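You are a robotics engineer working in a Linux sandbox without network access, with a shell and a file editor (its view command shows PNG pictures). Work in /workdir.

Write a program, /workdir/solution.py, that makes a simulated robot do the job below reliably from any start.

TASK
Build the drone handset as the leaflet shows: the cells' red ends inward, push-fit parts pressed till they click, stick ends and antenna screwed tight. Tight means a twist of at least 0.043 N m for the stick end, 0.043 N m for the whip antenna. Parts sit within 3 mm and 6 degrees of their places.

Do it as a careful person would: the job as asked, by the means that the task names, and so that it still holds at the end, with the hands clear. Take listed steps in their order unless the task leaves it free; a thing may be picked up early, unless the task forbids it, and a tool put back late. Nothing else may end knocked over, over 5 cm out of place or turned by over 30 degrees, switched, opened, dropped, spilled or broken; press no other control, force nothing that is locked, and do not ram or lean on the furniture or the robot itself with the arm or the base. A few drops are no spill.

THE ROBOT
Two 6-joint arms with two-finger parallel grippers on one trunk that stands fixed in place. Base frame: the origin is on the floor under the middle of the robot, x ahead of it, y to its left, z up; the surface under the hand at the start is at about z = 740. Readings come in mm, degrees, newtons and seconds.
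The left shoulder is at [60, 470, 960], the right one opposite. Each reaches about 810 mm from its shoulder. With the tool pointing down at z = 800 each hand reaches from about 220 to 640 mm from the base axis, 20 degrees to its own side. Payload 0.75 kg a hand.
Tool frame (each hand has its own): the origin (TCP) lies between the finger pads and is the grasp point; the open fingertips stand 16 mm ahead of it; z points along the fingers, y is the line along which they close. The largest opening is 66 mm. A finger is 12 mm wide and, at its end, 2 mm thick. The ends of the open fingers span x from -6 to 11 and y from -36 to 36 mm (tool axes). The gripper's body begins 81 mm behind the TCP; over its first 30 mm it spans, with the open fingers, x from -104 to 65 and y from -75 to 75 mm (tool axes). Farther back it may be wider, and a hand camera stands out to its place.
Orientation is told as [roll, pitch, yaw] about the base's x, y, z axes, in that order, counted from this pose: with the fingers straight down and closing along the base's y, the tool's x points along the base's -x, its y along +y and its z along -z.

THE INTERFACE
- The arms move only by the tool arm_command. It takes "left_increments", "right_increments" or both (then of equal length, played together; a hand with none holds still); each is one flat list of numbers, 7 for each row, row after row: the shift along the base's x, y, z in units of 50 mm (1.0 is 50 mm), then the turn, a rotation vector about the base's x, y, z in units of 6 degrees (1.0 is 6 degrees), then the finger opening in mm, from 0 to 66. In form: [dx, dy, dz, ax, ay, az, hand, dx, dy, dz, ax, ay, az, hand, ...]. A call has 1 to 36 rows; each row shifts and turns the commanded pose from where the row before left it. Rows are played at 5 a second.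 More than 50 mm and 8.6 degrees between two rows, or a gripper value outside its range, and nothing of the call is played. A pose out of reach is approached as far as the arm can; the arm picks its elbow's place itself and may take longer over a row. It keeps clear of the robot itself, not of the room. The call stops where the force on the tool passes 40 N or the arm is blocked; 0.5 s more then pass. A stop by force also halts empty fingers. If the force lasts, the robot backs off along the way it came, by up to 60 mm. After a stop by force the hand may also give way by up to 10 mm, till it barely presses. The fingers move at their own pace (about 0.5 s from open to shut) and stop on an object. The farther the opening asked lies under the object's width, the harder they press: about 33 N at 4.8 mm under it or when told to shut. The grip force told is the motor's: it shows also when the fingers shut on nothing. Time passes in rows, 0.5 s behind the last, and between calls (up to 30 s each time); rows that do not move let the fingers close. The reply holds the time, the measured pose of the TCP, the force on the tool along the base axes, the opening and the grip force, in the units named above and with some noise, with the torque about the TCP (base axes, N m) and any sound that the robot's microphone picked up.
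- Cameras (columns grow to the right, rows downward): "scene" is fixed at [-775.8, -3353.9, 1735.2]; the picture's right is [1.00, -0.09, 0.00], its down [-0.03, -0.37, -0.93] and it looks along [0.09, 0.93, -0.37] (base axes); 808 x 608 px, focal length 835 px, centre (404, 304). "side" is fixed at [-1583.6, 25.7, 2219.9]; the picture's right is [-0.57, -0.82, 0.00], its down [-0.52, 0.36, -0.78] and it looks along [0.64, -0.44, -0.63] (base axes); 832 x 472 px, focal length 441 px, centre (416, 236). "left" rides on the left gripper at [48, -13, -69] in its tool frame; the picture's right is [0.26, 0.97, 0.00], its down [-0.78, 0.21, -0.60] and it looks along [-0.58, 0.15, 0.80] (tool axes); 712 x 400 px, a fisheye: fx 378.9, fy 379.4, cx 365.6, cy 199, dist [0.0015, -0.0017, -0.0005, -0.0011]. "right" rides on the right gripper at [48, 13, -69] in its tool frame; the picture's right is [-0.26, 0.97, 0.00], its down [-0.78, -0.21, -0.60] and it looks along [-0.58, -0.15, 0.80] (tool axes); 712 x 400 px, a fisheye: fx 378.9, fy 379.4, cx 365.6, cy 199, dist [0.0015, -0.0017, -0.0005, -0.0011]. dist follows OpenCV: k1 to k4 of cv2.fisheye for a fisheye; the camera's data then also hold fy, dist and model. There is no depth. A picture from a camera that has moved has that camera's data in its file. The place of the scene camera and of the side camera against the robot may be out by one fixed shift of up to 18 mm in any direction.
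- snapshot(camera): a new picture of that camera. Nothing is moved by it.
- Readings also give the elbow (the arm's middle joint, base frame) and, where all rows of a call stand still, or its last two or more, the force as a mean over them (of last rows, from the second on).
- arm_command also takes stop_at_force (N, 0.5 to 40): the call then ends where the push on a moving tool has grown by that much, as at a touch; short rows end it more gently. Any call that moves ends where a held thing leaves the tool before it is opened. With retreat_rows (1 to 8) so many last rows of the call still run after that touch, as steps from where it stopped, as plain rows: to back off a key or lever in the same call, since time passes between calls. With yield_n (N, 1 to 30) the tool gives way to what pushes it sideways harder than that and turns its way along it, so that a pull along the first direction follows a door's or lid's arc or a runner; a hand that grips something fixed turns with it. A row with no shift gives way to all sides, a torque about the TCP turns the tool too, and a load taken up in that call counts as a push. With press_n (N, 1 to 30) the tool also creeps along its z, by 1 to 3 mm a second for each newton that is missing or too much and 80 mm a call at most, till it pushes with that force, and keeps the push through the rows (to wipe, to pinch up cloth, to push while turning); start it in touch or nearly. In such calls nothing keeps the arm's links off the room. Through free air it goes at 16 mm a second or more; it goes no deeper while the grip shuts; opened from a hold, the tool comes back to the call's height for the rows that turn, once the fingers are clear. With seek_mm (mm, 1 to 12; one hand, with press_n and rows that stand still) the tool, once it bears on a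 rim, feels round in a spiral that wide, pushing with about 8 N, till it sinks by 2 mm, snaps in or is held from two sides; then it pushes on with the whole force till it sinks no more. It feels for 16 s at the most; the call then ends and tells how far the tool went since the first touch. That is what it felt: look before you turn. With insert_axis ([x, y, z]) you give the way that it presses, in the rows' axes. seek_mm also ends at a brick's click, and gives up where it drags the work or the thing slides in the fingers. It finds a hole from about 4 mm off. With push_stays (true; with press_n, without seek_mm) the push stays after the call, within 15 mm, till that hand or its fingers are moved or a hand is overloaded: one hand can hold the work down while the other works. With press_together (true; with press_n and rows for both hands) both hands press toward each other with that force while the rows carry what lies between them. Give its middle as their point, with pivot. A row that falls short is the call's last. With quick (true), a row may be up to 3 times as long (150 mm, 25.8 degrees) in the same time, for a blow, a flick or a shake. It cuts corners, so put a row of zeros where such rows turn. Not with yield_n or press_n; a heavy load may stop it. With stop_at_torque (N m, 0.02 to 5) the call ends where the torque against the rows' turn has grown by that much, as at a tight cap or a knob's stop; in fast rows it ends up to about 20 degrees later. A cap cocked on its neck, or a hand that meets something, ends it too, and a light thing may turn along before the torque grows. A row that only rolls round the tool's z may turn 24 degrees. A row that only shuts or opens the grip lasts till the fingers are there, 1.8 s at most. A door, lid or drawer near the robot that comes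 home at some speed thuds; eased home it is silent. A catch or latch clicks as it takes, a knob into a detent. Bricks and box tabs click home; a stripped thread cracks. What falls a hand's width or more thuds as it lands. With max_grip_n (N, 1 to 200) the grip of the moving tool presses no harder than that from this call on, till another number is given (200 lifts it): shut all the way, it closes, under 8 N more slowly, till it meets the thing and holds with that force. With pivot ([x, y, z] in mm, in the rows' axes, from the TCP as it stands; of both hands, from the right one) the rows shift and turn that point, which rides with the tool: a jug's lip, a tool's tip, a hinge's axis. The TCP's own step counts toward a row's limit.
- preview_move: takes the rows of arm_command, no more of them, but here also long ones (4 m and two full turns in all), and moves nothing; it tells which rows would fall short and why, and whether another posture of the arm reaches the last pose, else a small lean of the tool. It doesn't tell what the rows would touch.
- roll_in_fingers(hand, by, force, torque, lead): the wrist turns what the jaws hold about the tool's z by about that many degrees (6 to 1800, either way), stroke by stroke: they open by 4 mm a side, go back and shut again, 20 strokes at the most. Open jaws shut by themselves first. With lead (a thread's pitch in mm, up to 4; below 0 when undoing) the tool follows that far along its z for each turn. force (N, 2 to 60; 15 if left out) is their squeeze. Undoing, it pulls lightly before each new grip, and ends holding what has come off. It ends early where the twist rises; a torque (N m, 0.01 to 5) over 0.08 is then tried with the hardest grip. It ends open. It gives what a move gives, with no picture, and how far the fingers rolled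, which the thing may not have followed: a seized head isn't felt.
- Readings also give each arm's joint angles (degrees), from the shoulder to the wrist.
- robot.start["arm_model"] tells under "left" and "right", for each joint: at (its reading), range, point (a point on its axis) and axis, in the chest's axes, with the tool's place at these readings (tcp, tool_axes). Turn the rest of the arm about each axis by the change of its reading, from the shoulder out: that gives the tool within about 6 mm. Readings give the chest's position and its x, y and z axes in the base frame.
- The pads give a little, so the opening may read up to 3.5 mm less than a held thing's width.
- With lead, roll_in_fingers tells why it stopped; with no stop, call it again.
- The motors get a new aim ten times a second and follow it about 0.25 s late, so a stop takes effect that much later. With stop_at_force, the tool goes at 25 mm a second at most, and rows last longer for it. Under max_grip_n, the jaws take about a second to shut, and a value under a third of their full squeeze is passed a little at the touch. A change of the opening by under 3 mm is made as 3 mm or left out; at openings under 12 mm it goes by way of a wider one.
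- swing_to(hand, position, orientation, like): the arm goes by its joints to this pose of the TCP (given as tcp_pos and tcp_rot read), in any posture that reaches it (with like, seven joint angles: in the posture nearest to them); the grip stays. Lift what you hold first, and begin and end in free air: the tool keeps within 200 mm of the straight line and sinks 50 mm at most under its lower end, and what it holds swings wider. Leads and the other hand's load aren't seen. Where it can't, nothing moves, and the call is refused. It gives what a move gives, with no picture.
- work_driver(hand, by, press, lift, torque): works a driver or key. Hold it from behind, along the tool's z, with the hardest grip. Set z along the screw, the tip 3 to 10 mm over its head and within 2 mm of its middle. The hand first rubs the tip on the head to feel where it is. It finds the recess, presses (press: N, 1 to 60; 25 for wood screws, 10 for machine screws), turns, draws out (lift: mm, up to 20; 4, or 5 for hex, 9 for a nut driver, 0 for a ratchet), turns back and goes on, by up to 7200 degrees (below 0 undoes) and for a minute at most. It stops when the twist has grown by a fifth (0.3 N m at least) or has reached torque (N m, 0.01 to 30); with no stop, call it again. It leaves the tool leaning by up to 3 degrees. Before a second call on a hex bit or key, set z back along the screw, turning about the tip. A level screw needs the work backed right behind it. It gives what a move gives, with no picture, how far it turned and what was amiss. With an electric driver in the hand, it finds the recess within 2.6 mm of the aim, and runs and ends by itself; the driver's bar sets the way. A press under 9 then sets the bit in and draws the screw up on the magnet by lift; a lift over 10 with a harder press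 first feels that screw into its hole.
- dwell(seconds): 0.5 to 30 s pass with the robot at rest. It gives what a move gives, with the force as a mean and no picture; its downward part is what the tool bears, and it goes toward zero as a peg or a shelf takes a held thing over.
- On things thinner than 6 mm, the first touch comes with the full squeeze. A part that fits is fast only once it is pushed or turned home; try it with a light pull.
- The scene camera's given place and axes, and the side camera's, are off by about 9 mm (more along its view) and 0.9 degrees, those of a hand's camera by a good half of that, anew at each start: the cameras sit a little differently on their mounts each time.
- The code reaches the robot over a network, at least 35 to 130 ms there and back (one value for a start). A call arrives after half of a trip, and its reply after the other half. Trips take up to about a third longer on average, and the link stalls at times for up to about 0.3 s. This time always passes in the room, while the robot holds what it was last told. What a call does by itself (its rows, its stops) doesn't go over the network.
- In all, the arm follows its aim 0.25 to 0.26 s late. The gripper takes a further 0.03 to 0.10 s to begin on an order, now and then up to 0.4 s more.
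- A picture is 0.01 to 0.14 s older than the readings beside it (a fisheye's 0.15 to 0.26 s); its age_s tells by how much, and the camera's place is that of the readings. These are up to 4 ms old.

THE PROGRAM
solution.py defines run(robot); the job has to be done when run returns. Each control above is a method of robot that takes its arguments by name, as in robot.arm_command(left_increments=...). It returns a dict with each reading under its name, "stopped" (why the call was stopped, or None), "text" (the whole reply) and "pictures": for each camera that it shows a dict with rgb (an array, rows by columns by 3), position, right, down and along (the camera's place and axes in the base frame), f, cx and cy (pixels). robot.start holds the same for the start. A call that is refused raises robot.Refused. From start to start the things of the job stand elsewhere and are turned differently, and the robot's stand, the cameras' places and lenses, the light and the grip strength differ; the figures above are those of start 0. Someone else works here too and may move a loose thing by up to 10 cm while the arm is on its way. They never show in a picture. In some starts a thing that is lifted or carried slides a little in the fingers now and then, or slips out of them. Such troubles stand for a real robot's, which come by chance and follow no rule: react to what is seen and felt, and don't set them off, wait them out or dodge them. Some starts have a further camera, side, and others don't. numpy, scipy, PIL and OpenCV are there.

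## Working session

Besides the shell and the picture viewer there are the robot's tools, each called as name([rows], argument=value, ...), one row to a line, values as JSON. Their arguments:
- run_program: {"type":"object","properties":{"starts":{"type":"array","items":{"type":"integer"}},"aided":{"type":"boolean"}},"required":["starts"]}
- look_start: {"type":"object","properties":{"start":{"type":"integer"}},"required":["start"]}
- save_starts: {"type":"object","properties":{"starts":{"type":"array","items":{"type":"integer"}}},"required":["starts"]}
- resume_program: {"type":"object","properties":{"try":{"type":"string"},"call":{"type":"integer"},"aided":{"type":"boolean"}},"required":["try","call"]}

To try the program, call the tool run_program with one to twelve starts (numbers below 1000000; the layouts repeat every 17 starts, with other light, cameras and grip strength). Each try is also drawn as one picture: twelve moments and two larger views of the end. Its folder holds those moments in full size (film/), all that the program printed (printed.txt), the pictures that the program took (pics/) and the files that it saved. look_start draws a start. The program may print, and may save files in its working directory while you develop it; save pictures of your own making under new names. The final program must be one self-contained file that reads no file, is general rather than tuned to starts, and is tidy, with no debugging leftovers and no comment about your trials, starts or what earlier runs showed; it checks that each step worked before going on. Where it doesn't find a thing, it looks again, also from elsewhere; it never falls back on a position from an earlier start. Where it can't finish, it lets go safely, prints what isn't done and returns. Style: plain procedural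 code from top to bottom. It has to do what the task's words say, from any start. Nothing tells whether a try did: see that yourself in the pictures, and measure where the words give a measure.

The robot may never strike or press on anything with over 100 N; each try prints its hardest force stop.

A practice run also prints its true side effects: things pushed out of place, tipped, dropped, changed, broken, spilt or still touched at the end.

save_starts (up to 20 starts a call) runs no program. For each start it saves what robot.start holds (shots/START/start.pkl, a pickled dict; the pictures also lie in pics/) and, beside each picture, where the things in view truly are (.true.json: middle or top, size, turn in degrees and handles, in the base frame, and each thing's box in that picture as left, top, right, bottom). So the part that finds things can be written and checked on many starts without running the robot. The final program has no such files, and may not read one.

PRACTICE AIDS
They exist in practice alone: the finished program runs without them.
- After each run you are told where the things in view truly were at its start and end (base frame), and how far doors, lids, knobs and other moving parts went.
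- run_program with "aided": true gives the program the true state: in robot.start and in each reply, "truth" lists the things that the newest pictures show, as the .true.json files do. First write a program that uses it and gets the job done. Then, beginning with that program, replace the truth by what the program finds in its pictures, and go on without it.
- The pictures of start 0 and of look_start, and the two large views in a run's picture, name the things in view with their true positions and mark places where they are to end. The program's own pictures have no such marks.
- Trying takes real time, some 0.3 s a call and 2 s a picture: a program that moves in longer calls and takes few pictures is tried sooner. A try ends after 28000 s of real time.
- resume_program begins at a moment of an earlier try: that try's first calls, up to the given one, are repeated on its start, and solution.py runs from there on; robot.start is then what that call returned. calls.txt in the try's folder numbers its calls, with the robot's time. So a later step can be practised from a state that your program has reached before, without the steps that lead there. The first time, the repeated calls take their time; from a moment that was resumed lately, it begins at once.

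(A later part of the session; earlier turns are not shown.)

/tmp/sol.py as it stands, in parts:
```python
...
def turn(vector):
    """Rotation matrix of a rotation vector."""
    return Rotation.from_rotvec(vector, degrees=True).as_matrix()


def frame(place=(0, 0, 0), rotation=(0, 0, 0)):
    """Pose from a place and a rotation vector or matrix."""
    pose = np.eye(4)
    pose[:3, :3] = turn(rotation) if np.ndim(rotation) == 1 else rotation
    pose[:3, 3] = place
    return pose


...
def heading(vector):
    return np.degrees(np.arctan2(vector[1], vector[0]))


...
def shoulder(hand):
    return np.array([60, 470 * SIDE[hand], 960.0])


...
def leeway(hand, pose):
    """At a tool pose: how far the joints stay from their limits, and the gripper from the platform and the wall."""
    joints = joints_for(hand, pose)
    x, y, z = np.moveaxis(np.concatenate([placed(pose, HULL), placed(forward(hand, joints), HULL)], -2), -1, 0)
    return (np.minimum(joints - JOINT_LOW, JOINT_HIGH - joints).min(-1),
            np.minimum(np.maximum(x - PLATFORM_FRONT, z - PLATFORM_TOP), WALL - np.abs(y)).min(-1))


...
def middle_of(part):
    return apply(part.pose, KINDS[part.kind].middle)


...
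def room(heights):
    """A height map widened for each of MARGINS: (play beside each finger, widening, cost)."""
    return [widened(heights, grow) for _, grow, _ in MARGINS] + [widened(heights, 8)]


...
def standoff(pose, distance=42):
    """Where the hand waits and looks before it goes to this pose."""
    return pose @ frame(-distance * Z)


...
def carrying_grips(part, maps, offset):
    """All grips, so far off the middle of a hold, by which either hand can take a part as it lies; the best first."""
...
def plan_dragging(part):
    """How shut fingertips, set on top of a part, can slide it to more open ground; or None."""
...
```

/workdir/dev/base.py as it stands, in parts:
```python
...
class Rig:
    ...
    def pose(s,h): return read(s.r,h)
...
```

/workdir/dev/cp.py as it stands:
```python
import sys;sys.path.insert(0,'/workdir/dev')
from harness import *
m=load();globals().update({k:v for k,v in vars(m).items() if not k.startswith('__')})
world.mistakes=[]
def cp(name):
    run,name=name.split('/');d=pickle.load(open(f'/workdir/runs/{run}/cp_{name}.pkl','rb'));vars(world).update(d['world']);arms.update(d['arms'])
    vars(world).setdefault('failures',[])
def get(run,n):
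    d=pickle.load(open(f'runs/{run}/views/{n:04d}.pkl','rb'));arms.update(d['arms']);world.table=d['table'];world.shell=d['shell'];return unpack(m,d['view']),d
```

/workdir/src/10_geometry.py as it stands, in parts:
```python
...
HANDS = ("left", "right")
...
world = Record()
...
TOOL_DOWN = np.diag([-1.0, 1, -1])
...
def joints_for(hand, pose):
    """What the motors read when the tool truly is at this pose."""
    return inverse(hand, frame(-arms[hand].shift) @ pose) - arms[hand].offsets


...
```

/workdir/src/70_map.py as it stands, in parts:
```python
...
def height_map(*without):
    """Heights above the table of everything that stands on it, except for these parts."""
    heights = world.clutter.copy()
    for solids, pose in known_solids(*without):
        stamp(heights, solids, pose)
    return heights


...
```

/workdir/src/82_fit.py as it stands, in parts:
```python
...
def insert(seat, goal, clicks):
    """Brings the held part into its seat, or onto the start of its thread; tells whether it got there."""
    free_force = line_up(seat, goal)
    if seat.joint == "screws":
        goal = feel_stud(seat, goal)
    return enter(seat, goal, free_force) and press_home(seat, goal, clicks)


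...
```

```bash
cd /workdir && cat src/75_plan.py
```

```text
# ---------------------------------------------------------------- planning grips and places

MARGINS = ((7, 4, 0), (4.5, 2, 12), (3, 1, 30), (2, 0, 70), (1.2, 0, 140))
TIP_CLEARANCE = 2.0


def room(heights):
    """A height map widened for each of MARGINS: (play beside each finger, widening, cost)."""
    return [widened(heights, grow) for _, grow, _ in MARGINS] + [widened(heights, 8)]


def play_for(maps, poses, width):
    """For each tool pose: the most play with which the open hand stands free, and its cost (infinite for none)."""
    play, cost = np.zeros(len(poses)), np.full(len(poses), np.inf)
    open_ = headroom(maps[-1], poses, BODY_POINTS) > 4
    for heights, (margin, _, price) in zip(maps, MARGINS):
        index = np.nonzero(open_ & (cost == np.inf))[0]
        index = index[headroom(heights, poses[index], finger_points(min(width + 2 * margin, OPEN))) > 0.3]
        play[index], cost[index] = margin, price
    return play, cost


def reach_cost(hand, poses):
    """Infinite for tool poses out of reach; growing toward the limits, and high where a step has failed before."""
    degrees, millimetres = leeway(hand, poses)
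    cost = 1.5 * np.maximum(0, 14 - degrees) + 4 * np.maximum(0, 28 - millimetres)
    for change in (inv(pose) @ poses for failed, pose in world.failures if failed == hand):
        cost += 50 * ((norm(change[:, :3, 3], axis=1) < 25) & (np.trace(change, axis1=1, axis2=2) > 3.85))
    return np.where((degrees > 1.5) & (millimetres > 0), cost, np.inf)


def standoff(pose, distance=42):
    """Where the hand waits and looks before it goes to this pose."""
    return pose @ frame(-distance * Z)


def upright(part):
    return part.pose[2, 2] > 0.97 and (part.flat or part.kind == "antenna")


def fitting_grips(kind):
    """The grips from straight above, in the part's frame, with their holds."""
    spec = KINDS[kind]
    aside = 0 if kind in ("stick end", "antenna") else 2.5
    tool = frame(aside * X, TOOL_DOWN)
    return [(frame((*hold.point[:2], spec.tip + 15), (heading(hold.axis) + side) * Z) @ tool, hold)
            for hold in spec.holds if not hold.cost for side in (90, -90)]


def seat_poses(seat):
    """The poses in the back shell that are all alike for the part of this seat."""
    return np.array([seat.pose @ frame(rotation=yaw * Z) for yaw in np.arange(0, 360, 360 / (KINDS[seat.kind].symmetry or 24))])


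def seat_cost(goals, grip, width, maps):
    """How good a grip is for putting a part at each of these poses in the shell: play for the fingers and cost."""
    poses = world.shell @ goals @ grip
    play, cost = play_for(maps, poses, width - 4.5)
    return np.maximum(play - 2.25, 0.5), cost + reach_cost("left", poses) + reach_cost("left", frame(45 * Z) @ poses)


def within_reach(seat):
    """Whether the left hand can put a part into a seat as the handset lies now."""
    maps = room(height_map())
    return any(seat_cost(seat_poses(seat), grip, hold.width, maps)[1].min() < np.inf for grip, hold in fitting_grips(seat.kind))


def plan_fitting(part, seat):
    """The best grip of the left hand that takes a part as it stands right to its seat, or None."""
    if not upright(part):
        return None
    maps, goals, plans = room(height_map(part)), seat_poses(seat), []
    for grip, hold in fitting_grips(part.kind):
        poses = np.array([part.pose @ grip, standoff(part.pose @ grip)])
        play, cost = play_for(maps, poses[:1], hold.width)
        cost = cost[0] + reach_cost("left", poses).sum() + 0.05 * abs(joints_for("left", poses[0])[5])
        if cost < np.inf:
            slack, costs = seat_cost(goals, grip, hold.width, maps)
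            costs = costs + 0.15 * np.abs(joints_for("left", world.shell @ goals @ grip)[:, 5])
            k = costs.argmin()
            plans.append(Record(hand="left", grip=grip, hold=hold, width=hold.width, play=play[0], cost=cost + costs[k],
                                goal=goals[k], slack=slack[k]))
    return min((plan for plan in plans if plan.cost < np.inf), key=lambda plan: plan.cost, default=None)


def above_table(poses, width):
    """Tool poses raised, in the plane between the fingers, as far as the fingertips need; and how far that was."""
    low = (finger_points(min(width + 10, OPEN)) @ poses[:, 2, :3].T + poses[:, 2, 3]).min(0)
    climb = poses[:, 2, :3] * [1, 0, 1]
    shift = climb * (np.maximum(0, world.table + TIP_CLEARANCE - low) / (climb ** 2).sum(1))[:, None]
    raised = poses.copy()
    raised[:, :3, 3] += np.einsum("nij,nj->ni", poses[:, :3, :3], shift)
    return raised, shift


def carrying_grips(part, maps, offset):
    """All grips, so far off the middle of a hold, by which either hand can take a part as it lies; the best first."""
    plans = []
    tilts = (-56, -49, -40, -30, -15, 0, 15, 30, 42)
    round_ = not KINDS[part.kind].symmetry and abs(part.pose[2, 2]) > 0.7
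    for hold in KINDS[part.kind].holds:
        axis = part.pose[:3, :3] @ hold.axis
        if abs(axis[2]) > (0.6 if KINDS[part.kind].symmetry or hold.cost or round_ else 0.1):
            continue
        for skew in (0, -15, 15, -30, 30, -42, 42) if 5 < hold.width < 40 and not round_ else (0,):
            width = (hold.width + 14 * abs(np.sin(np.radians(skew)))) / np.cos(np.radians(skew))
            ways = np.array(list(itertools.product((90, -90), (0,) if round_ else (0, -12, 12, -24, 24), tilts)))
            poses = np.tile(np.eye(4), (len(ways), 1, 1))
            poses[:, :3, :3] = (turn((heading(axis) + skew + ways[:, :1]) * Z) @ TOOL_DOWN
                                @ turn(ways[:, 1:2] * X) @ turn(ways[:, 2:] * Y))
            poses[:, :3, 3] = apply(part.pose, hold.point) + poses[:, :3, :3] @ (offset - [3.5, 0, 10])
            poses, shift = above_table(poses, width)
            costs = (1.3 * abs(skew) + 120 * (skew / 30) ** 2) * (2 if hold.axis is Z else 1)
            costs = costs + hold.cost + np.abs(ways[:, 1:]) @ [2, 0.15] + 8 * (ways[:, 2] > 0)
            costs = np.where((shift[:, 2] + offset[2] > -5) & (np.abs(shift[:, 0] + offset[0]) < 5.5), costs, np.inf)
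            for hand in HANDS:
                total = costs + reach_cost(hand, poses) + reach_cost(hand, standoff(poses))
                index = np.nonzero(total < np.inf)[0]
                play, cost = play_for(maps, poses[index], width)
                cost += np.maximum(play_for(maps, standoff(poses[index], 20), width)[1] - 100, 0)
                plans += [Record(hand=hand, grip=inv(part.pose) @ poses[k], hold=hold, width=width, play=own,
                                 cost=total[k] + extra)
                          for k, own, extra in zip(index, play, cost) if extra < np.inf]
    return sorted(plans, key=lambda plan: plan.cost)


def squared(grip, hold):
    """What a grip becomes when the closing fingers turn the part square between them."""
    axis = hold.axis * np.sign(hold.axis @ grip[:3, 1])
    rotation = unit(np.cross(grip[:3, 1], axis)) * angle(grip[:3, 1], axis)
    grip = frame(hold.point, rotation) @ frame(-hold.point) @ grip
    return shifted(grip, axis * (axis @ (hold.point - grip[:3, 3])))


def raising_grip(kind, up):
    """The slanting grip, in the part's frame, that stands it up again when this side of it points up."""
    return frame(KINDS[kind].middle, np.array([Z, np.cross(-up, Z), -up]).T) @ frame(rotation=-49 * Y) @ frame((-6, 0, -12))


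def work_left(kind, poses):
    """A measure of the handling that a part would still need at each of these poses before it can be fitted."""
    middles = poses[:, :3, :3] @ KINDS[kind].middle + poses[:, :3, 3]
    distance = norm((middles - shoulder("left"))[:, :2], axis=1)
    if poses[0, 2, 2] < -0.9:
        return 450 + 0.3 * distance
    if poses[0, 2, 2] > 0.9:
        ready = np.min([reach_cost("left", standoff(poses @ grip)) for grip, _ in fitting_grips(kind)[:2]], axis=0)
        return np.minimum(ready + 0.15 * np.maximum(0, distance - 480), 150 + 0.3 * distance)
    grips = poses @ raising_grip(kind, poses[0, 2, :3])
    return np.minimum(150 + reach_cost("left", grips) + reach_cost("left", standoff(grips)), 300 + 0.3 * distance)


def plan_place(part, hand, grip, width, maps, spots):
    """The best place for a part that is held by this grip: its pose there and the cost, or None."""
    up = upper_side(part.pose)
    ups = [up] + ([Z] if up[2] == 0 else [X, -X, Y, -Y] if up[2] < 0 else [])
    spots = spots[norm(spots[:, :2] - shoulder(hand)[:2], axis=1) < 740]
    choices = []
    for up in ups:
        resting = laid_down(part.kind, part.pose, up)
        resting = frame(-apply(resting, KINDS[part.kind].middle) * [1, 1, 0]) @ resting
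        tool, fall = above_table((resting @ grip)[None], width)
        if norm(fall) > 14 or headroom(np.zeros(MAP_SIZE), tool, BODY_POINTS)[0] < 4:
            continue
        held = inv(resting) @ tool[0]
        poses = np.tile([frame(rotation=yaw * Z) @ resting for yaw in range(0, 360, 15)], (len(spots), 1, 1))
        poses[:, :2, 3] += np.repeat(spots[:, :2], 24, 0)
        costs = reach_cost(hand, poses @ held) + np.repeat(spots[:, 2], 24) + 25 * max(0, norm(fall) - 4)
        poses, costs = poses[costs < np.inf], costs[costs < np.inf]
        if not len(poses):
            continue
        costs += work_left(part.kind, poses) + reach_cost(hand, standoff(poses @ held, 35))
        costs += 0.04 * norm(poses[:, :2, 3] - part.pose[:2, 3], axis=1)
        costs += 0.04 * np.abs(joints_for(hand, poses @ held)[:, 3:]).sum(1)
        order = np.argsort(costs)[:min(3000, np.isfinite(costs).sum())]
        for first in range(0, len(order), 150):
            index = order[first:first + 150]
            free = headroom(maps[-1], poses[index], some_points(part.kind)) > -0.5
            for coming in [held] + ([raising_grip(part.kind, up)] if up[2] == 0 else []):
                tools = poses[index] @ coming
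                free &= headroom(maps[-1], standoff(tools, 30), BODY_POINTS) > 4
                free &= headroom(maps[-1], tools, BODY_POINTS) > 4
                free &= headroom(maps[0], frame(2 * Z) @ tools, finger_points(min(width + 12, OPEN))) > 0
            if free.any():
                choices.append((poses[index[free][0]], costs[index[free][0]]))
                break
    return min(choices, key=lambda choice: choice[1], default=None)


def free_spots(part, heights):
    """Places on the table with room for a part, each as x, y and the cost of its neighbours being near."""
    distance = cv2.distanceTransform((heights < 3).astype(np.uint8), cv2.DIST_L2, 5)
    extent = np.abs(MODELS[part.kind].points - KINDS[part.kind].middle)[:, :2].max(0)
    step = 25 if part.kind == "front shell" else 16
    spots = np.array(list(itertools.product(range(300, 690, step), range(-200, 620, step))))
    around = height_at(distance, spots)
    cost = 2.5 * np.maximum(0, (0 if part.kind == "front shell" else extent.max()) + 30 - around)
    for earlier in part.places:
        cost += 200 * (norm(spots - earlier[:2], axis=1) < 50)
    return np.c_[spots, cost][around > (extent.min() * 0.6 if part.kind == "front shell" else extent.min() + 14)]


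def table_map(part):
    """The height map for putting a part down, with the ground that is to stay clear filled in."""
    heights = height_map(part)
    heights[:268 - MAP_ORIGIN[0]] = 5
    for pose in world.reserved:
        stamp(heights, [box(0, 0, 200, 156, 0, 5, GREY)], pose)
    return heights


def plan_carrying(part):
    """The grip from which a part can be put down so that least is left to do, or None."""
    heights, round_part = table_map(part), room(height_map(part))
    maps, spots, best, seen = room(heights), free_spots(part, heights), None, set()
    for offset in (0 * Z, -2.5 * Z, 3 * X, -3 * X, -4.5 * Z, 3 * X - 3 * Z, -3 * X - 3 * Z):
        if best and best.own_cost < 130:
            break
        for plan in carrying_grips(part, round_part, offset):
            plan.own_cost = plan.cost + 12 * norm(offset)
            kind_of_grip = (plan.hand, *np.round(7 * plan.grip[2, :3]), round(7 * (part.pose @ plan.grip)[2, 0]), *offset)
            if best and plan.own_cost > best.cost:
                break
            if kind_of_grip not in seen:
                seen.add(kind_of_grip)
                place = plan_place(part, plan.hand, squared(plan.grip, plan.hold), plan.hold.width, maps, spots)
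                if place and (not best or plan.own_cost + place[1] < best.cost):
                    best = Record(**{**vars(plan), "cost": plan.own_cost + place[1]}, place=place[0])
    return best


def plan_dragging(part):
    """How shut fingertips, set on top of a part, can slide it to more open ground; or None."""
    heights, middle, points = table_map(part), middle_of(part), some_points(part.kind)
    around, wide = cv2.distanceTransform((heights < 3).astype(np.uint8), cv2.DIST_L2, 5), widened(heights, 4)
    top = np.r_[middle[:2], world.table + height_at(height_map(), middle)]
    plans = []
    for hand, tilt, degrees, length in itertools.product(HANDS, (0, -15, -30, -42), range(0, 360, 15), (35, 55, 75)):
        shift, facing = turn(degrees * Z) @ X * length, turn(heading(top - shoulder(hand)) * Z)
        touch = frame(top, facing @ TOOL_DOWN @ turn(tilt * Y)) @ frame((-7, 0, -15))
        way = np.array([frame(share * shift) for share in np.linspace(0, 1, 8)])
        cost = reach_cost(hand, np.array([standoff(touch), touch, way[-1] @ touch])).sum() + 0.3 * (length - tilt)
        if cost < np.inf and headroom(wide, way @ touch, np.vstack([BODY_POINTS, finger_points(0)])).min() > 0:
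            end = middle + shift
            cost += 100 * (headroom(heights, way[2:] @ part.pose, points) < -2).sum() + 0.5 * norm(end - shoulder(hand))
            cost -= 3 * min(35, height_at(around, end))
            plans.append(Record(hand=hand, grip=inv(part.pose) @ touch, shift=shift, cost=cost))
    return min(plans, key=lambda plan: plan.cost, default=None)


def cheapest(planner, parts):
    """The part for which the planner has the best plan, or None."""
    plans = [(plan.cost, k) for k, plan in enumerate(map(planner, parts)) if plan]
    return parts[min(plans)[1]] if plans else None
```

```bash
cd /workdir && python3 - <<'E'
import sys;sys.path.insert(0,'dev')
from cp import *
for c in ('stock','done15','done16','done17'):
  cp('044_start11/'+c)
  for p in m.world.parts:
    if p.kind=='stick end': print(c,p.kind,m.middle_of(p).round(),p.pose[:3,2].round(2),p.flat,round(getattr(p,'merit',0),2),p.seat is None)
cl=world.clutter
im=cv2.applyColorMap(np.clip(m.height_map()*4,0,255).astype(np.uint8),cv2.COLORMAP_JET)[::-1,::-1]
cv2.imwrite('/tmp/m.jpg',im)
E
W=150 ./tr 044_start11 858 868; grep -n "^\[1[0-9][0-9][0-9]\] #" runs/044_start11/trace.txt | head -5 | cut -c1-200; cat src/70_map.py
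```

```text
stock stick end [ 308. -251.  745.] [ 0.2  -0.98  0.  ] True 0.85 True
stock stick end [633. -40. 745.] [-0.3  -0.95  0.  ] True 0.82 True
done15 stick end [ 308. -251.  745.] [ 0.2  -0.98  0.  ] True 0.85 True
done15 stick end [633. -40. 745.] [-0.3  -0.95  0.  ] True 0.82 True
done16 stick end [318.  70. 749.] [-0.  0.  1.] True 0.85 False
done16 stick end [633. -40. 745.] [-0.3  -0.95  0.  ] True 0.82 True
done17 stick end [453. 182. 793.] [0. 0. 1.] True 0.85 False
done17 stick end [633. -40. 745.] [-0.3  -0.95  0.  ] True 0.82 True
[858] l 5 [456.0,182.3,839.9] [2.4,0.2,-58.0] F [-0.2,-1.1,-5.4] g 24.7 0.0 t 1546.7 
[858] CHECKPOINT done16
[858] # SEAT 17 stick end real 2694
[859] l 11 [293.8,451.6,969.4] [2.1,0.0,-3.7] F [6.0,-2.1,0.5] g 24.7 0.0 t 1551.9 
[860] r 10 [307.8,-356.9,915.8] [5.5,22.8,58.7] F [-6.61,-3.96,-1.13] g 66.1 0.0 t 1554.6 
[862] r 6 [316.0,-244.7,915.9] [5.1,23.0,67.7] F [-6.48,-6.58,-1.09] g 66.1 0.0 t 1556.6 
[864] r 6 [320.6,-124.3,917.5] [4.8,22.7,73.9] F [-6.7,-9.8,-0.84] g 66.1 0.1 t 1558.6 
[866] r 6 [316.4,-38.7,914.5] [3.4,18.8,76.8] F [-8.77,-16.52,-2.42] g 66.1 0.1 t 1560.6 
[868] r 6 [442.1,-62.0,896.3] [0.3,7.4,69.1] F [-13.13,-14.25,-1.58] g 66.1 0.1 t 1562.6 
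1608:[1642] # SKIPPED the stick end could not be fitted
1610:[1642] # SEAT 18 antenna real 4071
1613:[1645] # close antenna 0.68 0.41 [ 0.2  0.1  0.   0.2 -1.9  0.6] TRUE 493 -204 750 -88 0
1620:[1651] # gripped [-0.3  0.4 -0.3 -1.1 -0.7  0.8] 10.4 10.9
1622:[1653] # lengths 112.77 0.67 [0.67, 0.68, 0.67, 0.46, 0.47, 0.4]


# ---------------------------------------------------------------- what is in the way

MAP_ORIGIN, MAP_SIZE = np.array([150, -560]), (760, 1320)
RACK_HEIGHT, TALLEST = 11, 85


def map_clutter(views):
    """Heights of everything but the parts, per square millimetre: what no view shows to be free counts as filled."""
    cells = np.moveaxis(np.mgrid[:MAP_SIZE[0]:2, :MAP_SIZE[1]:2], 0, -1) + MAP_ORIGIN + 0.5
    heights = np.full(cells.shape[:2], TALLEST, np.float32) if world.clutter is None else world.clutter[::2, ::2].copy()
    for view in views:
        to_camera = inv(camera_pose(view))
        bare = view.hues == HUES.index("table")
        bare |= np.any([silhouette(solids, to_camera @ pose, 4) for solids, pose in known_solids()], axis=0)
        low = bare | (view.hues == HUES.index("wood"))
        bare, low = (cv2.erode(cv2.medianBlur((mask & view.free).astype(np.uint8), 5), np.ones((5, 5))) for mask in (bare, low))
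        near = norm(cells - camera_pose(view)[:2, 3], axis=-1) < 380
        for level in (0, 5, RACK_HEIGHT, 18, 26, 36, 48, 62):
            open_ = near & (heights > level)
            pixels = project(apply(to_camera, np.c_[cells[open_], np.full(open_.sum(), world.table + level)]))
            pixels = np.clip(pixels.round().astype(int) + 1, 0, [WIDTH + 1, HEIGHT + 1])
            free = np.pad(bare if level < RACK_HEIGHT else low, 1)[pixels[:, 1], pixels[:, 0]]
            heights[open_] = np.where(free, level, heights[open_])
    heights[cells[..., 0] < np.where(cells[..., 1] > -370, 278, 262)] = 0
    heights = cv2.medianBlur(heights, 3)
    racks = cv2.morphologyEx((heights == RACK_HEIGHT).astype(np.uint8), cv2.MORPH_OPEN, np.ones((3, 3)))
    for contour in cv2.findContours(racks, cv2.RETR_EXTERNAL, cv2.CHAIN_APPROX_SIMPLE)[0]:
        corners = cv2.boxPoints(cv2.minAreaRect(contour))
        if cv2.contourArea(contour) > max(500, 0.65 * cv2.contourArea(corners)):
            rack = cv2.fillConvexPoly(np.zeros_like(heights), corners.round().astype(np.int32), RACK_HEIGHT)
            heights = np.maximum(heights, rack)
    world.clutter = np.kron(heights, np.ones((2, 2), np.float32))


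def stamp(heights, solids, pose):
    """Raises a height map to the tops of these solids."""
    for solid in solids:
        points = apply(pose, solid.starts)
        cells = np.clip(points[:, :2] - MAP_ORIGIN, 0, np.array(MAP_SIZE) - 1)
        low, high = cells.min(0).astype(int), cells.max(0).astype(int) + 2
        window = heights[low[0]:high[0], low[1]:high[1]]
        hull = cv2.convexHull(((cells - low)[:, ::-1] * 16).astype(np.int32))
        top = cv2.fillConvexPoly(np.zeros_like(window), hull, points[:, 2].max() - world.table, cv2.LINE_4, 4)
        np.maximum(window, top, out=window)


def height_map(*without):
    """Heights above the table of everything that stands on it, except for these parts."""
    heights = world.clutter.copy()
    for solids, pose in known_solids(*without):
        stamp(heights, solids, pose)
    return heights


def widened(heights, radius):
    return cv2.dilate(heights, cv2.getStructuringElement(cv2.MORPH_ELLIPSE, (2 * radius + 1, 2 * radius + 1)))


def height_at(heights, spots):
    cells = np.clip((spots[..., :2] - MAP_ORIGIN).round().astype(int), 0, np.array(MAP_SIZE) - 1)
    return heights[cells[..., 0], cells[..., 1]]


def headroom(heights, poses, points):
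    """For each of a stack of poses: how high the lowest of these points stays above a height map."""
    spots = placed(poses, points)
    return (spots[..., 2] - world.table - height_at(heights, spots)).min(1)


def some_points(kind):
    return MODELS[kind].points[::len(MODELS[kind].points) // 150 + 1]


def finger_points(gap):
    """Points on the two fingers, in the tool frame."""
    back, along, out, side = np.meshgrid([0, 2, 4, 7, 10, 14, 19, 25, 32, 40, 50, 62], np.linspace(0, 1, 5), [0, 1], [-1, 1])
    return np.stack([-1.5 - 0.355 * back + along * (11 + 0.55 * back),
                     side * (gap / 2 + 0.1 * back + out * (1.6 + 0.36 * back)), 15 - back], -1).reshape(-1, 3)


BODY_POINTS = np.array([(x, y, z) for x, z in ((-36, -84), (-24, -63), (-8, -63), (8, -63), (24, -63), (34, -84))
                        for y in range(-76, 77, 12)]
                       + [(x, y, z) for x, z in ((46, -76), (56, -72), (66, -81), (-50, -100), (-64, -100), (-78, -97),
                                                 (-91, -95), (-104, -95)) for y in range(-30, 31, 12)], float)
```

View /workdir/runs/044_start11/film.png

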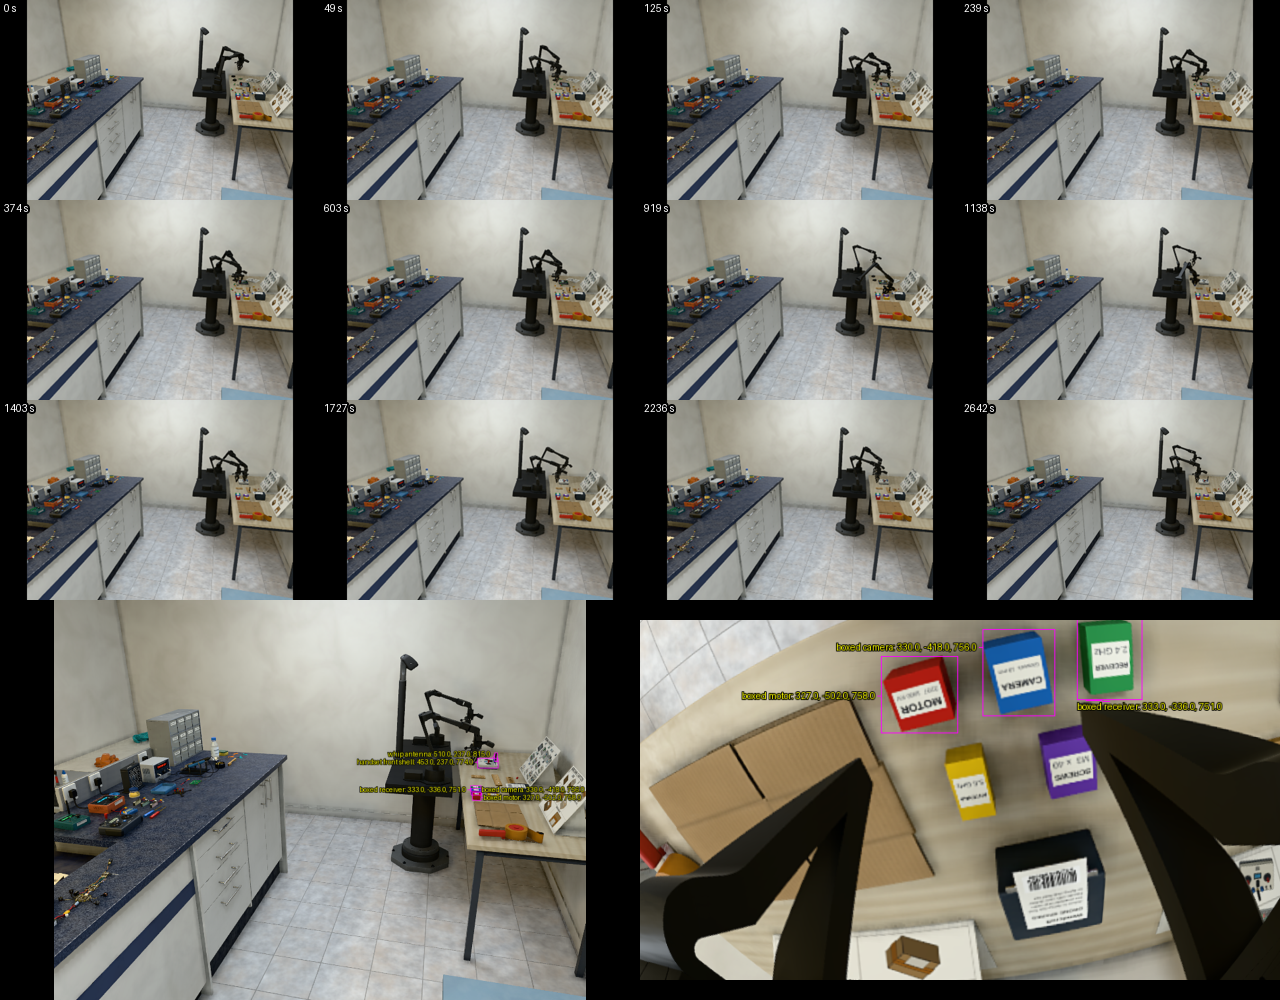

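```bash
cd /workdir && cat src/40_motion.py; python3 - <<'E'
import sys;sys.path.insert(0,'dev')
from cp import *
cp('044_start11/done16')
p=[p for p in world.parts if p.kind=='stick end' and p.seat is None][0]
maps=room(height_map(p))
for off in (0*Z,-2.5*Z,3*X,-3*X):
    P=carrying_grips(p,maps,off);print(off,len(P),[(q.hand,round(q.cost),q.play) for q in P[:3]])
free=room(np.zeros(MAP_SIZE,np.float32))
P=carrying_grips(p,free,0*Z);print(len(P),[(q.hand,round(q.cost),q.play) for q in P[:3]])
print(plan_dragging(p))
im=cv2.applyColorMap(np.clip(m.height_map()*4,0,255).astype(np.uint8),cv2.COLORMAP_JET)[::-1,::-1]
cv2.imwrite('/tmp/m.jpg',im)
E
```

```text
# ---------------------------------------------------------------- moving

OPEN = 66.0


def send(hand, rows, **options):
    increments = [float(value) for row in rows for value in row]
    reply, arm = note(world.robot.arm_command(**{hand + "_increments": increments}, **options)), arms[hand]
    if arm.holding and arm.gap < 0.8:
        release(hand)
        anchor(hand)
        raise Trouble("a part slipped out of the fingers")
    return reply


def anchor(hand, joints=None):
    """Sets the joint command outright, so that the arm rests without pushing where it is, or at these joint angles."""
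    arm = arms[hand]
    joints = arm.joints if joints is None else joints
    arm.aim = joints - sag(joints)
    pose = forward(hand, arm.aim)
    orientation = Rotation.from_matrix(pose[:3, :3] @ TOOL_DOWN).as_euler("xyz", degrees=True)
    try:
        note(world.robot.swing_to(hand=hand, position=pose[:3, 3].tolist(), orientation=orientation.tolist(), like=arm.angles))
    except world.robot.Refused as refusal:
        print("The arm's command could not be set:", refusal)


def leverage(hand, point):
    """How far a point of the tool shifts, and how far the tool turns, for one degree of each joint."""
    poses = forward(hand, arms[hand].joints + np.vstack([np.zeros(6), 0.01 * np.eye(6)]))
    return (np.array([apply(pose, point) - apply(poses[0], point) for pose in poses[1:]]).T / 0.01,
            np.array([untwist(pose @ inv(poses[0]))[:3] for pose in poses[1:]]).T / 0.01)


def drive(hand, aims, speed=35.0, pause=2, **options):
    """Takes the joint command through these aims; tells whether it got there."""
    arm = arms[hand]
    rows = []
    for aim in aims:
        for count in itertools.count(int(np.abs(aim - arm.aim).max() / 9) + 1):
            poses = forward(hand, np.linspace(arm.aim, aim, count + 1))
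            steps = np.array([np.r_[(b - a)[:3, 3], untwist(b @ inv(a))[:3]] for a, b in zip(poses, poses[1:])])
            if norm(steps[:, :3], axis=1).max() < speed and norm(steps[:, 3:], axis=1).max() < 8.4:
                break
        rows += [[*step[:3] / 50, *step[3:] / 6, arm.opening] for step in steps]
        arm.aim = aim
    rows += [[0] * 6 + [arm.opening]] * pause
    for first in range(0, len(rows), 36):
        if send(hand, rows[first:first + 36], **options)["stopped"]:
            anchor(hand)
            return False
    return True


def move(hand, *poses, gap=None, **options):
    """Moves the tool through these poses, from each to the next by turning the joints evenly."""
    arm = arms[hand]
    if gap is not None:
        arm.opening = float(np.clip(gap, 0, OPEN))
    stations = [arm.joints] + [joints_for(hand, pose) for pose in poses]
    leads = [FRICTION * np.clip((end - start) / 0.3, -1, 1) for start, end in zip(stations, stations[1:])]
    aims = [joints - sag(joints) + lead for joints, lead in zip(stations, leads[:1] + leads) if poses]
    return drive(hand, aims if options.get("speed", 35) <= 15 else aims[1:], **options)


def nudge(hand, shift, point=15 * Z):
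    """Shifts a point of the tool a little, by the plain shift that friction lets come closest to it.

    Waist, shoulder and elbow each stick or slide, while the wrist follows its command.
    """
    arm = arms[hand]
    slopes, turns = leverage(hand, point)
    follow = -np.linalg.solve(turns[:, 3:], turns[:, :3])
    band, weights = STICTION[:3], np.array([1, 1, 0.6])
    lead = np.clip((arm.aim + sag(arm.joints) - arm.joints)[:3], -band, band)
    choices = []
    for sense in map(np.array, itertools.product((0, -1, 1), repeat=3)):
        low = np.where(sense < 0, -9, np.where(sense > 0, band, -band) - lead)
        high = np.where(sense > 0, 9, np.where(sense < 0, -band, band) - lead)
        moving = slopes[:, :3] * np.abs(sense)
        matrix = np.vstack([(moving + slopes[:, 3:] @ follow) * weights[:, None], 0.3 * np.eye(3), np.diag(0.25 * (sense == 0))])
        wanted = np.r_[(shift - moving @ (lead - sense * band)) * weights, np.zeros(3), -0.25 * lead * (sense == 0)]
        best = lsq_linear(matrix, wanted, (low, high), method="bvls")
        choices.append((best.cost, best.x))
    step = min(choices, key=lambda choice: choice[0])[1]
    return drive(hand, [arm.aim + np.r_[step, follow @ step]], pause=1)


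def hop(hand, shift, yaw, point, rise):
    """Lifts the tool by `rise` and lowers it again, with a point of it shifted; only shoulder and wrist take part."""
    arm, (slopes, turns) = arms[hand], leverage(hand, point)
    step, used = np.zeros(6), [1, 3, 4, 5]
    step[used] = np.linalg.solve(np.vstack([slopes, turns[2]])[:, used], np.r_[shift, yaw])
    up = np.eye(6)[1] / slopes[2, 1]
    lift = up * (rise - 2 * STICTION[1] * slopes[2, 1])
    slack = FRICTION[1] - (arm.aim + sag(arm.joints) - arm.joints)[1]
    aim = arm.aim + step + np.eye(6)[1] * slack * (slack > 0.3)
    way = [aim - step + lift, aim + lift - up * min(0, shift[2]), aim + 3 * up] if rise else []
    return drive(hand, way + [aim], pause=1)


def roll(hand, to):
    """Rolls the wrist alone to this angle."""
    arm = arms[hand]
    count = int(abs(to - arm.aim[5]) / 22) + 1
    step = forward(hand, arm.aim)[:3, 2] * (to - arm.aim[5]) / count
    arm.aim = np.r_[arm.aim[:5], to]
    if send(hand, [[0, 0, 0, *step / 6, arm.opening]] * count)["stopped"]:
        anchor(hand)


def settle(hand, pose, within, point=15 * Z, tries=4):
    """Nudges the tool till a point of it is where this pose has it, within so much sideways and in height."""
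    for _ in range(tries):
        miss = apply(pose, point) - apply(tool_pose(hand), point)
        if norm(miss[:2]) < within[0] and abs(miss[2]) < within[1]:
            return
        if not nudge(hand, miss, point):
            raise Trouble("the arm was stopped")


def hand_points(hand):
    """Points on the gripper and on what it holds, in the tool frame."""
    part = arms[hand].holding
    held = apply(part.in_hand, some_points(part.kind)) if part else np.zeros((0, 3))
    return np.vstack([finger_points(max(arms[hand].gap, arms[hand].opening))[::3], BODY_POINTS, held])


def lifted(hand, pose, rise):
    """A pose that much above this one; drawn in, or else swung up from the shoulder, if it would be out of reach."""
    inward = unit((shoulder(hand) - pose[:3, 3]) * [1, 1, 0])
    choices = [shifted(pose, max(0, rise) * Z + back * inward) for back in range(0, 30, 5)]
    swing = np.degrees(max(0, rise) / norm((shoulder(hand) - pose[:3, 3])[:2]))
    swung = true_pose(hand, joints_for(hand, pose) - [0, swing, 0, 0, 0, 0])
    return next((choice for choice in choices if reachable(hand, choice)), swung)


def route(hand, goal):
    """Two poses, over the tool and over the goal, between which the hand clears everything on the table."""
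    points, ends = hand_points(hand), np.array([tool_pose(hand), goal])
    heights = widened(height_map(), 12) if world.clutter is not None else np.full(MAP_SIZE, TALLEST + 10)
    lowest = (points @ ends[:, 2, :3].T + ends[:, 2, 3]).min(0) - world.table
    level = 25
    for _ in range(6):
        above = [lifted(hand, pose, level - low) for pose, low in zip(ends, lowest)]
        way = true_pose(hand, np.linspace(*joints_for(hand, np.array(above)), 50))
        lacking = 18 - headroom(heights, way, points).min()
        if lacking < 1:
            break
        level = max(level, lowest.min()) + lacking
    return above


def parking(hand):
    return frame((290, 450 * SIDE[hand], world.table + 230), TOOL_DOWN)


def travel(hand, pose, gap=None, speed=40.0):
    """Goes to a pose over everything on the table, after the other arm has got out of the way."""
    for other in HANDS:
        if other != hand and norm(tool_pose(other)[:3, 3] - parking(other)[:3, 3]) > 60:
            move(other, *route(other, parking(other)), parking(other), speed=48, pause=0)
    start, world.goal = tool_pose(hand), (hand, pose)
    up, across = route(hand, pose)
    way = [step for step, end in ((up, start), (across, pose)) if norm(step[:3, 3] - end[:3, 3]) > 3]
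    if not move(hand, *way, pose, gap=gap, speed=speed) or norm((tool_pose(hand) - pose)[:3, 3]) > 20:
        raise Trouble("the arm was stopped on its way")


def looking(hand, target, distance, azimuth, elevation, roll=0):
    """The tool pose whose camera looks at a point from that far, in that direction, that steeply downward."""
    camera = frame(target, azimuth * Z) @ frame(rotation=(90 + elevation) * Y) @ frame(-distance * Z, (90 + roll) * Z)
    return camera @ inv(arms[hand].mount)


[0. 0. 0.] 0 []
[-0.  -0.  -2.5] 0 []
[3. 0. 0.] 0 []
[-3. -0. -0.] 0 []
1 [('right', 113, np.float64(7.0))]
None
```

View /tmp/m.jpg

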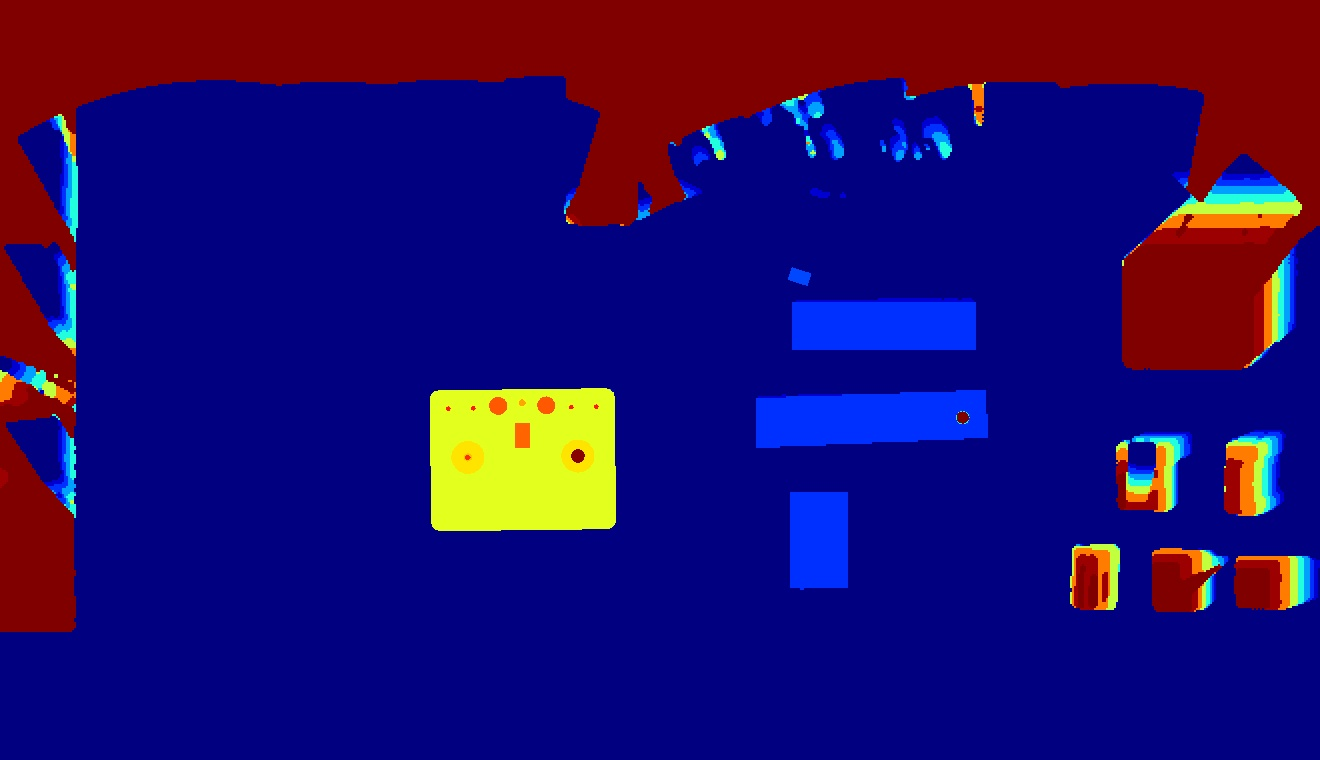

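```bash
cd /workdir && grep -n "def leeway" -A22 src/*.py | cut -d- -f3- ; grep -n "stick end\|\"knob\"\|\"switch\"" src/25_parts.py | cut -c1-260; grep -h "# close stick end\|# gripped" runs/043_start11/trace.txt | tail -8; python3 - <<'E'
import sys;sys.path.insert(0,'dev')
from cp import *
cp('044_start11/done16')
p=[p for p in world.parts if p.kind=='stick end' and p.seat is None][0]
top=middle_of(p)+6*Z
for hand in HANDS:
  for yaw in (-40,-20,0,20,40):
    out=[]
    for tilt in (-15,-30,-42,-49,-56):
        facing=turn((yaw+heading(top - shoulder(hand))) * Z)
        touch = frame(top, facing @ TOOL_DOWN @ turn(tilt * Y)) @ frame((-7, 0, -15))
        d,mm=leeway(hand,np.array([touch,standoff(touch)]));out.append((round(d.min()),round(mm.min())))
    print(hand,yaw,out)
E
```

```text
src/10_geometry.py:148:def leeway(hand, pose):
    """At a tool pose: how far the joints stay from their limits, and the gripper from the platform and the wall."""
    joints = joints_for(hand, pose)
    x, y, z = np.moveaxis(np.concatenate([placed(pose, HULL), placed(forward(hand, joints), HULL)], -2), -1, 0)
    return (np.minimum(joints - JOINT_LOW, JOINT_HIGH - joints).min(-1),
            np.minimum(np.maximum(x - PLATFORM_FRONT, z - PLATFORM_TOP), WALL - np.abs(y)).min(-1))


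def reachable(hand, pose, margin=0):
    degrees, millimetres = leeway(hand, pose)
    return degrees > margin and millimetres > 6 * margin


def sag(joints):
    """How far gravity draws each joint beyond its command."""
    upper, fore = np.sin(np.radians([joints[1] + 11.3, joints[1] + joints[2]]))
    return np.array([0, 1.2 * upper + 0.45 * fore, 0.6 * fore, 0, 0, 0])


def note(reading):
    """Takes over the joint angles, finger gaps and forces of a reply, and passes the reply on."""
    for hand in HANDS:
        rotation = Rotation.from_euler("xyz", reading[hand + "_tcp_rot"], degrees=True).as_matrix() @ TOOL_DOWN
30:    "switch": describe("yellow", 400, 4, (0, 0, 15), (13.7, 13.7), 11.5, (X, Z),
33:    "knob": describe("blue", 330, 0, (0, 0, 8), (17, 17), 4, (Z, X)),
34:    "stick end": describe("red", 280, 0, (0, 0, 10), (12.8, 12.8), 7, (X, Z), [((0, 0, 10), Z, 19.9)]),
37:BORED = {"stick end": (19.9, 4.6), "knob": (14.3, 6.2)}
55:         + [seat("switch", x, 52, FLOOR, 8.7, "clicks") for x in (74, 49, -49, -74)]
58:         + [seat("knob", x, 54, 36, 9.1, "clicks") for x in (24, -24)]
59:         + [seat("stick end", x, 3, FLOOR + 37, 9.5, "screws", thread=2160) for x in (55, -55)]
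[904] # close stick end 0.67 0.15 [ 0.2 -0.1  0.  -0.1  0.6  0.5] TRUE 315 70 740 167 180
[912] # close stick end 0.6 0.39 [ 0.1  0.2  0.   0.1  0.9 -0.1] TRUE 315 70 740 167 180
[920] # close stick end 0.67 0.31 [ 0.2 -0.  -0.  -0.1  1.   0.1] TRUE 315 70 740 167 180
[928] # close stick end 0.57 0.36 [ 0.1 -0.   0.  -0.   0.7  0.1] TRUE 315 70 740 167 180
[936] # close stick end 0.67 0.42 [-0.  -0.1  0.  -0.5  0.2 -0.1] TRUE 315 70 740 167 180
[944] # close stick end 0.72 0.39 [ 0.2 -0.1 -0.   0.8  0.3 -0. ] TRUE 315 70 740 167 180
[956] # gripped [ 0.1  0.1 -0.1 -0.4 -1.3 -0.7] 10.4 10.9
[972] # gripped [-0.  -0.1  0.2 -1.  -0.3 -0. ] 10.4 10.9
left -40 [(-14, 275), (-14, 298), (-14, 313), (-16, 321), (-18, 326)]
left -20 [(-14, 272), (-14, 296), (-15, 313), (-16, 321), (-18, 315)]
left 0 [(-14, 275), (-14, 284), (-15, 286), (-16, 271), (-12, 259)]
left 20 [(-14, 270), (-14, 262), (-15, 253), (-16, 242), (-18, 226)]
left 40 [(-14, 265), (-14, 248), (-14, 229), (-16, 212), (-18, 196)]
right -40 [(-14, 298), (-14, 285), (-15, 260), (-16, 236), (-18, 213)]
right -20 [(-14, 304), (-14, 299), (-5, 260), (-1, 242), (1, 223)]
right 0 [(-14, 312), (-14, 312), (-1, 280), (0, 264), (-58, 251)]
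right 20 [(-14, 306), (-14, 331), (-6, 320), (-1, 310), (1, 301)]
right 40 [(-14, 306), (-14, 329), (-15, 345), (-16, 351), (-18, 349)]
```

```bash
cd /workdir && sed -n 95,148p src/10_geometry.py; python3 - <<'E'
import sys;sys.path.insert(0,'dev')
from cp import *
import glob,json
cp('044_start11/done16')
p=[p for p in world.parts if p.kind=='stick end' and p.seat is None][0]
top=middle_of(p)+6*Z;hand='right'
for yaw in (0,20):
    for tilt in (-30,-42,-49,-56,-62,-70):
        facing=turn((yaw+heading(top - shoulder(hand))) * Z)
        touch = frame(top, facing @ TOOL_DOWN @ turn(tilt * Y)) @ frame((-7, 0, -15))
        print(yaw,tilt,joints_for(hand,touch).round(),joints_for(hand,standoff(touch)).round())
D=[]
for f in sorted(glob.glob('runs/04[034]_start*/cp_stock.pkl')):
    cp(f.split('/')[1]+'/stock')
    d=[(round(min(norm((middle_of(p)-shoulder(h))[:2]) for h in HANDS)),p.kind) for p in world.parts];D.append((f.split('/')[1][4:],sorted(d)[-2:]))
print(D)
E
```

```text
def shoulder(hand):
    return np.array([60, 470 * SIDE[hand], 960.0])


def forward(hand, joints):
    """Tool pose at one set or a stack of angles of waist, shoulder, elbow, forearm roll, wrist pitch and wrist roll."""
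    vectors = joints[..., None] * np.array([Z, Y, Y, Z, Y, Z])
    r = np.moveaxis(turn(vectors.reshape(-1, 3)).reshape(joints.shape + (3, 3)), -3, 0)
    upper = r[0] @ r[1]
    fore = upper @ r[2]
    pose = np.tile(np.eye(4), joints.shape[:-1] + (1, 1))
    pose[..., :3, :3] = fore @ r[3] @ r[4] @ r[5]
    pose[..., :3, 3] = shoulder(hand) + upper @ UPPER_ARM + FOREARM * fore[..., 2] + WRIST * pose[..., :3, 2]
    return pose


def inverse(hand, pose):
    """Joint angles for one tool pose or a stack of them; a pose too far away gives a straight elbow."""
    wrist = pose[..., :3, 3] - WRIST * pose[..., :3, 2] - shoulder(hand)
    upper, crook = norm(UPPER_ARM), np.arctan2(UPPER_ARM[0], UPPER_ARM[2])
    waist = np.arctan2(wrist[..., 1], wrist[..., 0])
    bend = np.arccos(np.clip(((wrist ** 2).sum(-1) - upper ** 2 - FOREARM ** 2) / (2 * upper * FOREARM), -1, 1))
    lean = (np.arctan2(norm(wrist[..., :2], axis=-1), wrist[..., 2])
            - np.arctan2(FOREARM * np.sin(bend), upper + FOREARM * np.cos(bend)))
    (c, s), (up, out) = (np.cos(waist), np.sin(waist)), (np.cos(lean + bend), np.sin(lean + bend))
    to_forearm = np.moveaxis(np.array([[c * up, s * up, -out], [-s, c, 0 * c], [c * out, s * out, up]]), (0, 1), (-2, -1))
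    rest = to_forearm @ pose[..., :3, :3]
    return np.degrees(np.stack([waist, lean - crook, bend + crook, np.arctan2(rest[..., 1, 2], rest[..., 0, 2]),
                                np.arccos(np.clip(rest[..., 2, 2], -1, 1)),
                                np.arctan2(rest[..., 2, 1], -rest[..., 2, 0])], -1))


def true_pose(hand, joints):
    """Where the tool truly is when the motors read these angles."""
    return frame(arms[hand].shift) @ forward(hand, joints + arms[hand].offsets)


def joints_for(hand, pose):
    """What the motors read when the tool truly is at this pose."""
    return inverse(hand, frame(-arms[hand].shift) @ pose) - arms[hand].offsets


def tool_pose(hand):
    return true_pose(hand, arms[hand].joints)


def placed(poses, points):
    """These points at one pose or at each of a stack of poses."""
    return points @ np.swapaxes(poses[..., :3, :3], -1, -2) + poses[..., None, :3, 3]


def leeway(hand, pose):
0 -30 [37. 80. 12. -1. 61. -0.] [37. 71. 24. -1. 58. -0.]
0 -42 [37. 69. 40. -1. 32. -0.] [37. 57. 57. -1. 26. -1.]
0 -49 [37. 65. 51. -0. 17. -1.] [37. 55. 67.  1. 12. -2.]
0 -56 [ 37.  64.  58.  11.   4. -12.] [  37.   54.   74.  173.    7. -174.]
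0 -62 [  37.   64.   62.  176.   11. -177.] [  37.   55.   78.  177.   17. -178.]
0 -70 [  37.   66.   65.  177.   23. -179.] [  37.   58.   81.  177.   31. -179.]
20 -30 [ 34.  80.  12.  12.  63. -27.] [ 33.  77.  12.  12.  67. -27.]
20 -42 [ 32.  74.  30.  25.  43. -39.] [ 31.  61.  50.  30.  37. -47.]
20 -49 [ 31.  69.  43.  42.  31. -57.] [ 30.  58.  60.  52.  28. -69.]
20 -56 [ 31.  67.  51.  68.  26. -83.] [ 29.  58.  67.  81.  26. -99.]
20 -62 [  30.   67.   55.   92.   26. -107.] [  28.   58.   71.  104.   29. -122.]
20 -70 [  30.   69.   58.  116.   32. -130.] [  27.   61.   73.  123.   37. -140.]
[('start0', [(618, 'stick end'), (677, 'knob')]), ('start1', [(712, 'knob'), (722, 'switch')]), ('start2', [(572, 'stick end'), (678, 'display')]), ('start3', [(679, 'switch'), (688, 'stick end')]), ('start4', [(707, 'switch'), (717, 'gimbal')]), ('start5', [(687, 'stick end'), (692, 'cell')]), ('start10', [(670, 'knob'), (718, 'fan')]), ('start11', [(665, 'switch'), (716, 'stick end')]), ('start12', [(687, 'display'), (713, 'cell')]), ('start13', [(593, 'switch'), (637, 'switch')]), ('start6', [(617, 'switch'), (698, 'knob')]), ('start7', [(693, 'stick end'), (716, 'knob')]), ('start8', [(680, 'switch'), (688, 'cell')]), ('start9', [(650, 'cell'), (655, 'switch')]), ('start10', [(670, 'knob'), (719, 'fan')]), ('start11', [(665, 'switch'), (716, 'stick end')]), ('start14', [(701, 'radio module'), (706, 'switch')]), ('start15', [(644, 'cell'), (693, 'knob')]), ('start16', [(671, 'switch'), (709, 'switch')]), ('start6', [(618, 'switch'), (698, 'knob')]), ('start8', [(680, 'switch'), (688, 'cell')]), ('start9', [(650, 'cell'), (654, 'switch')])]
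```

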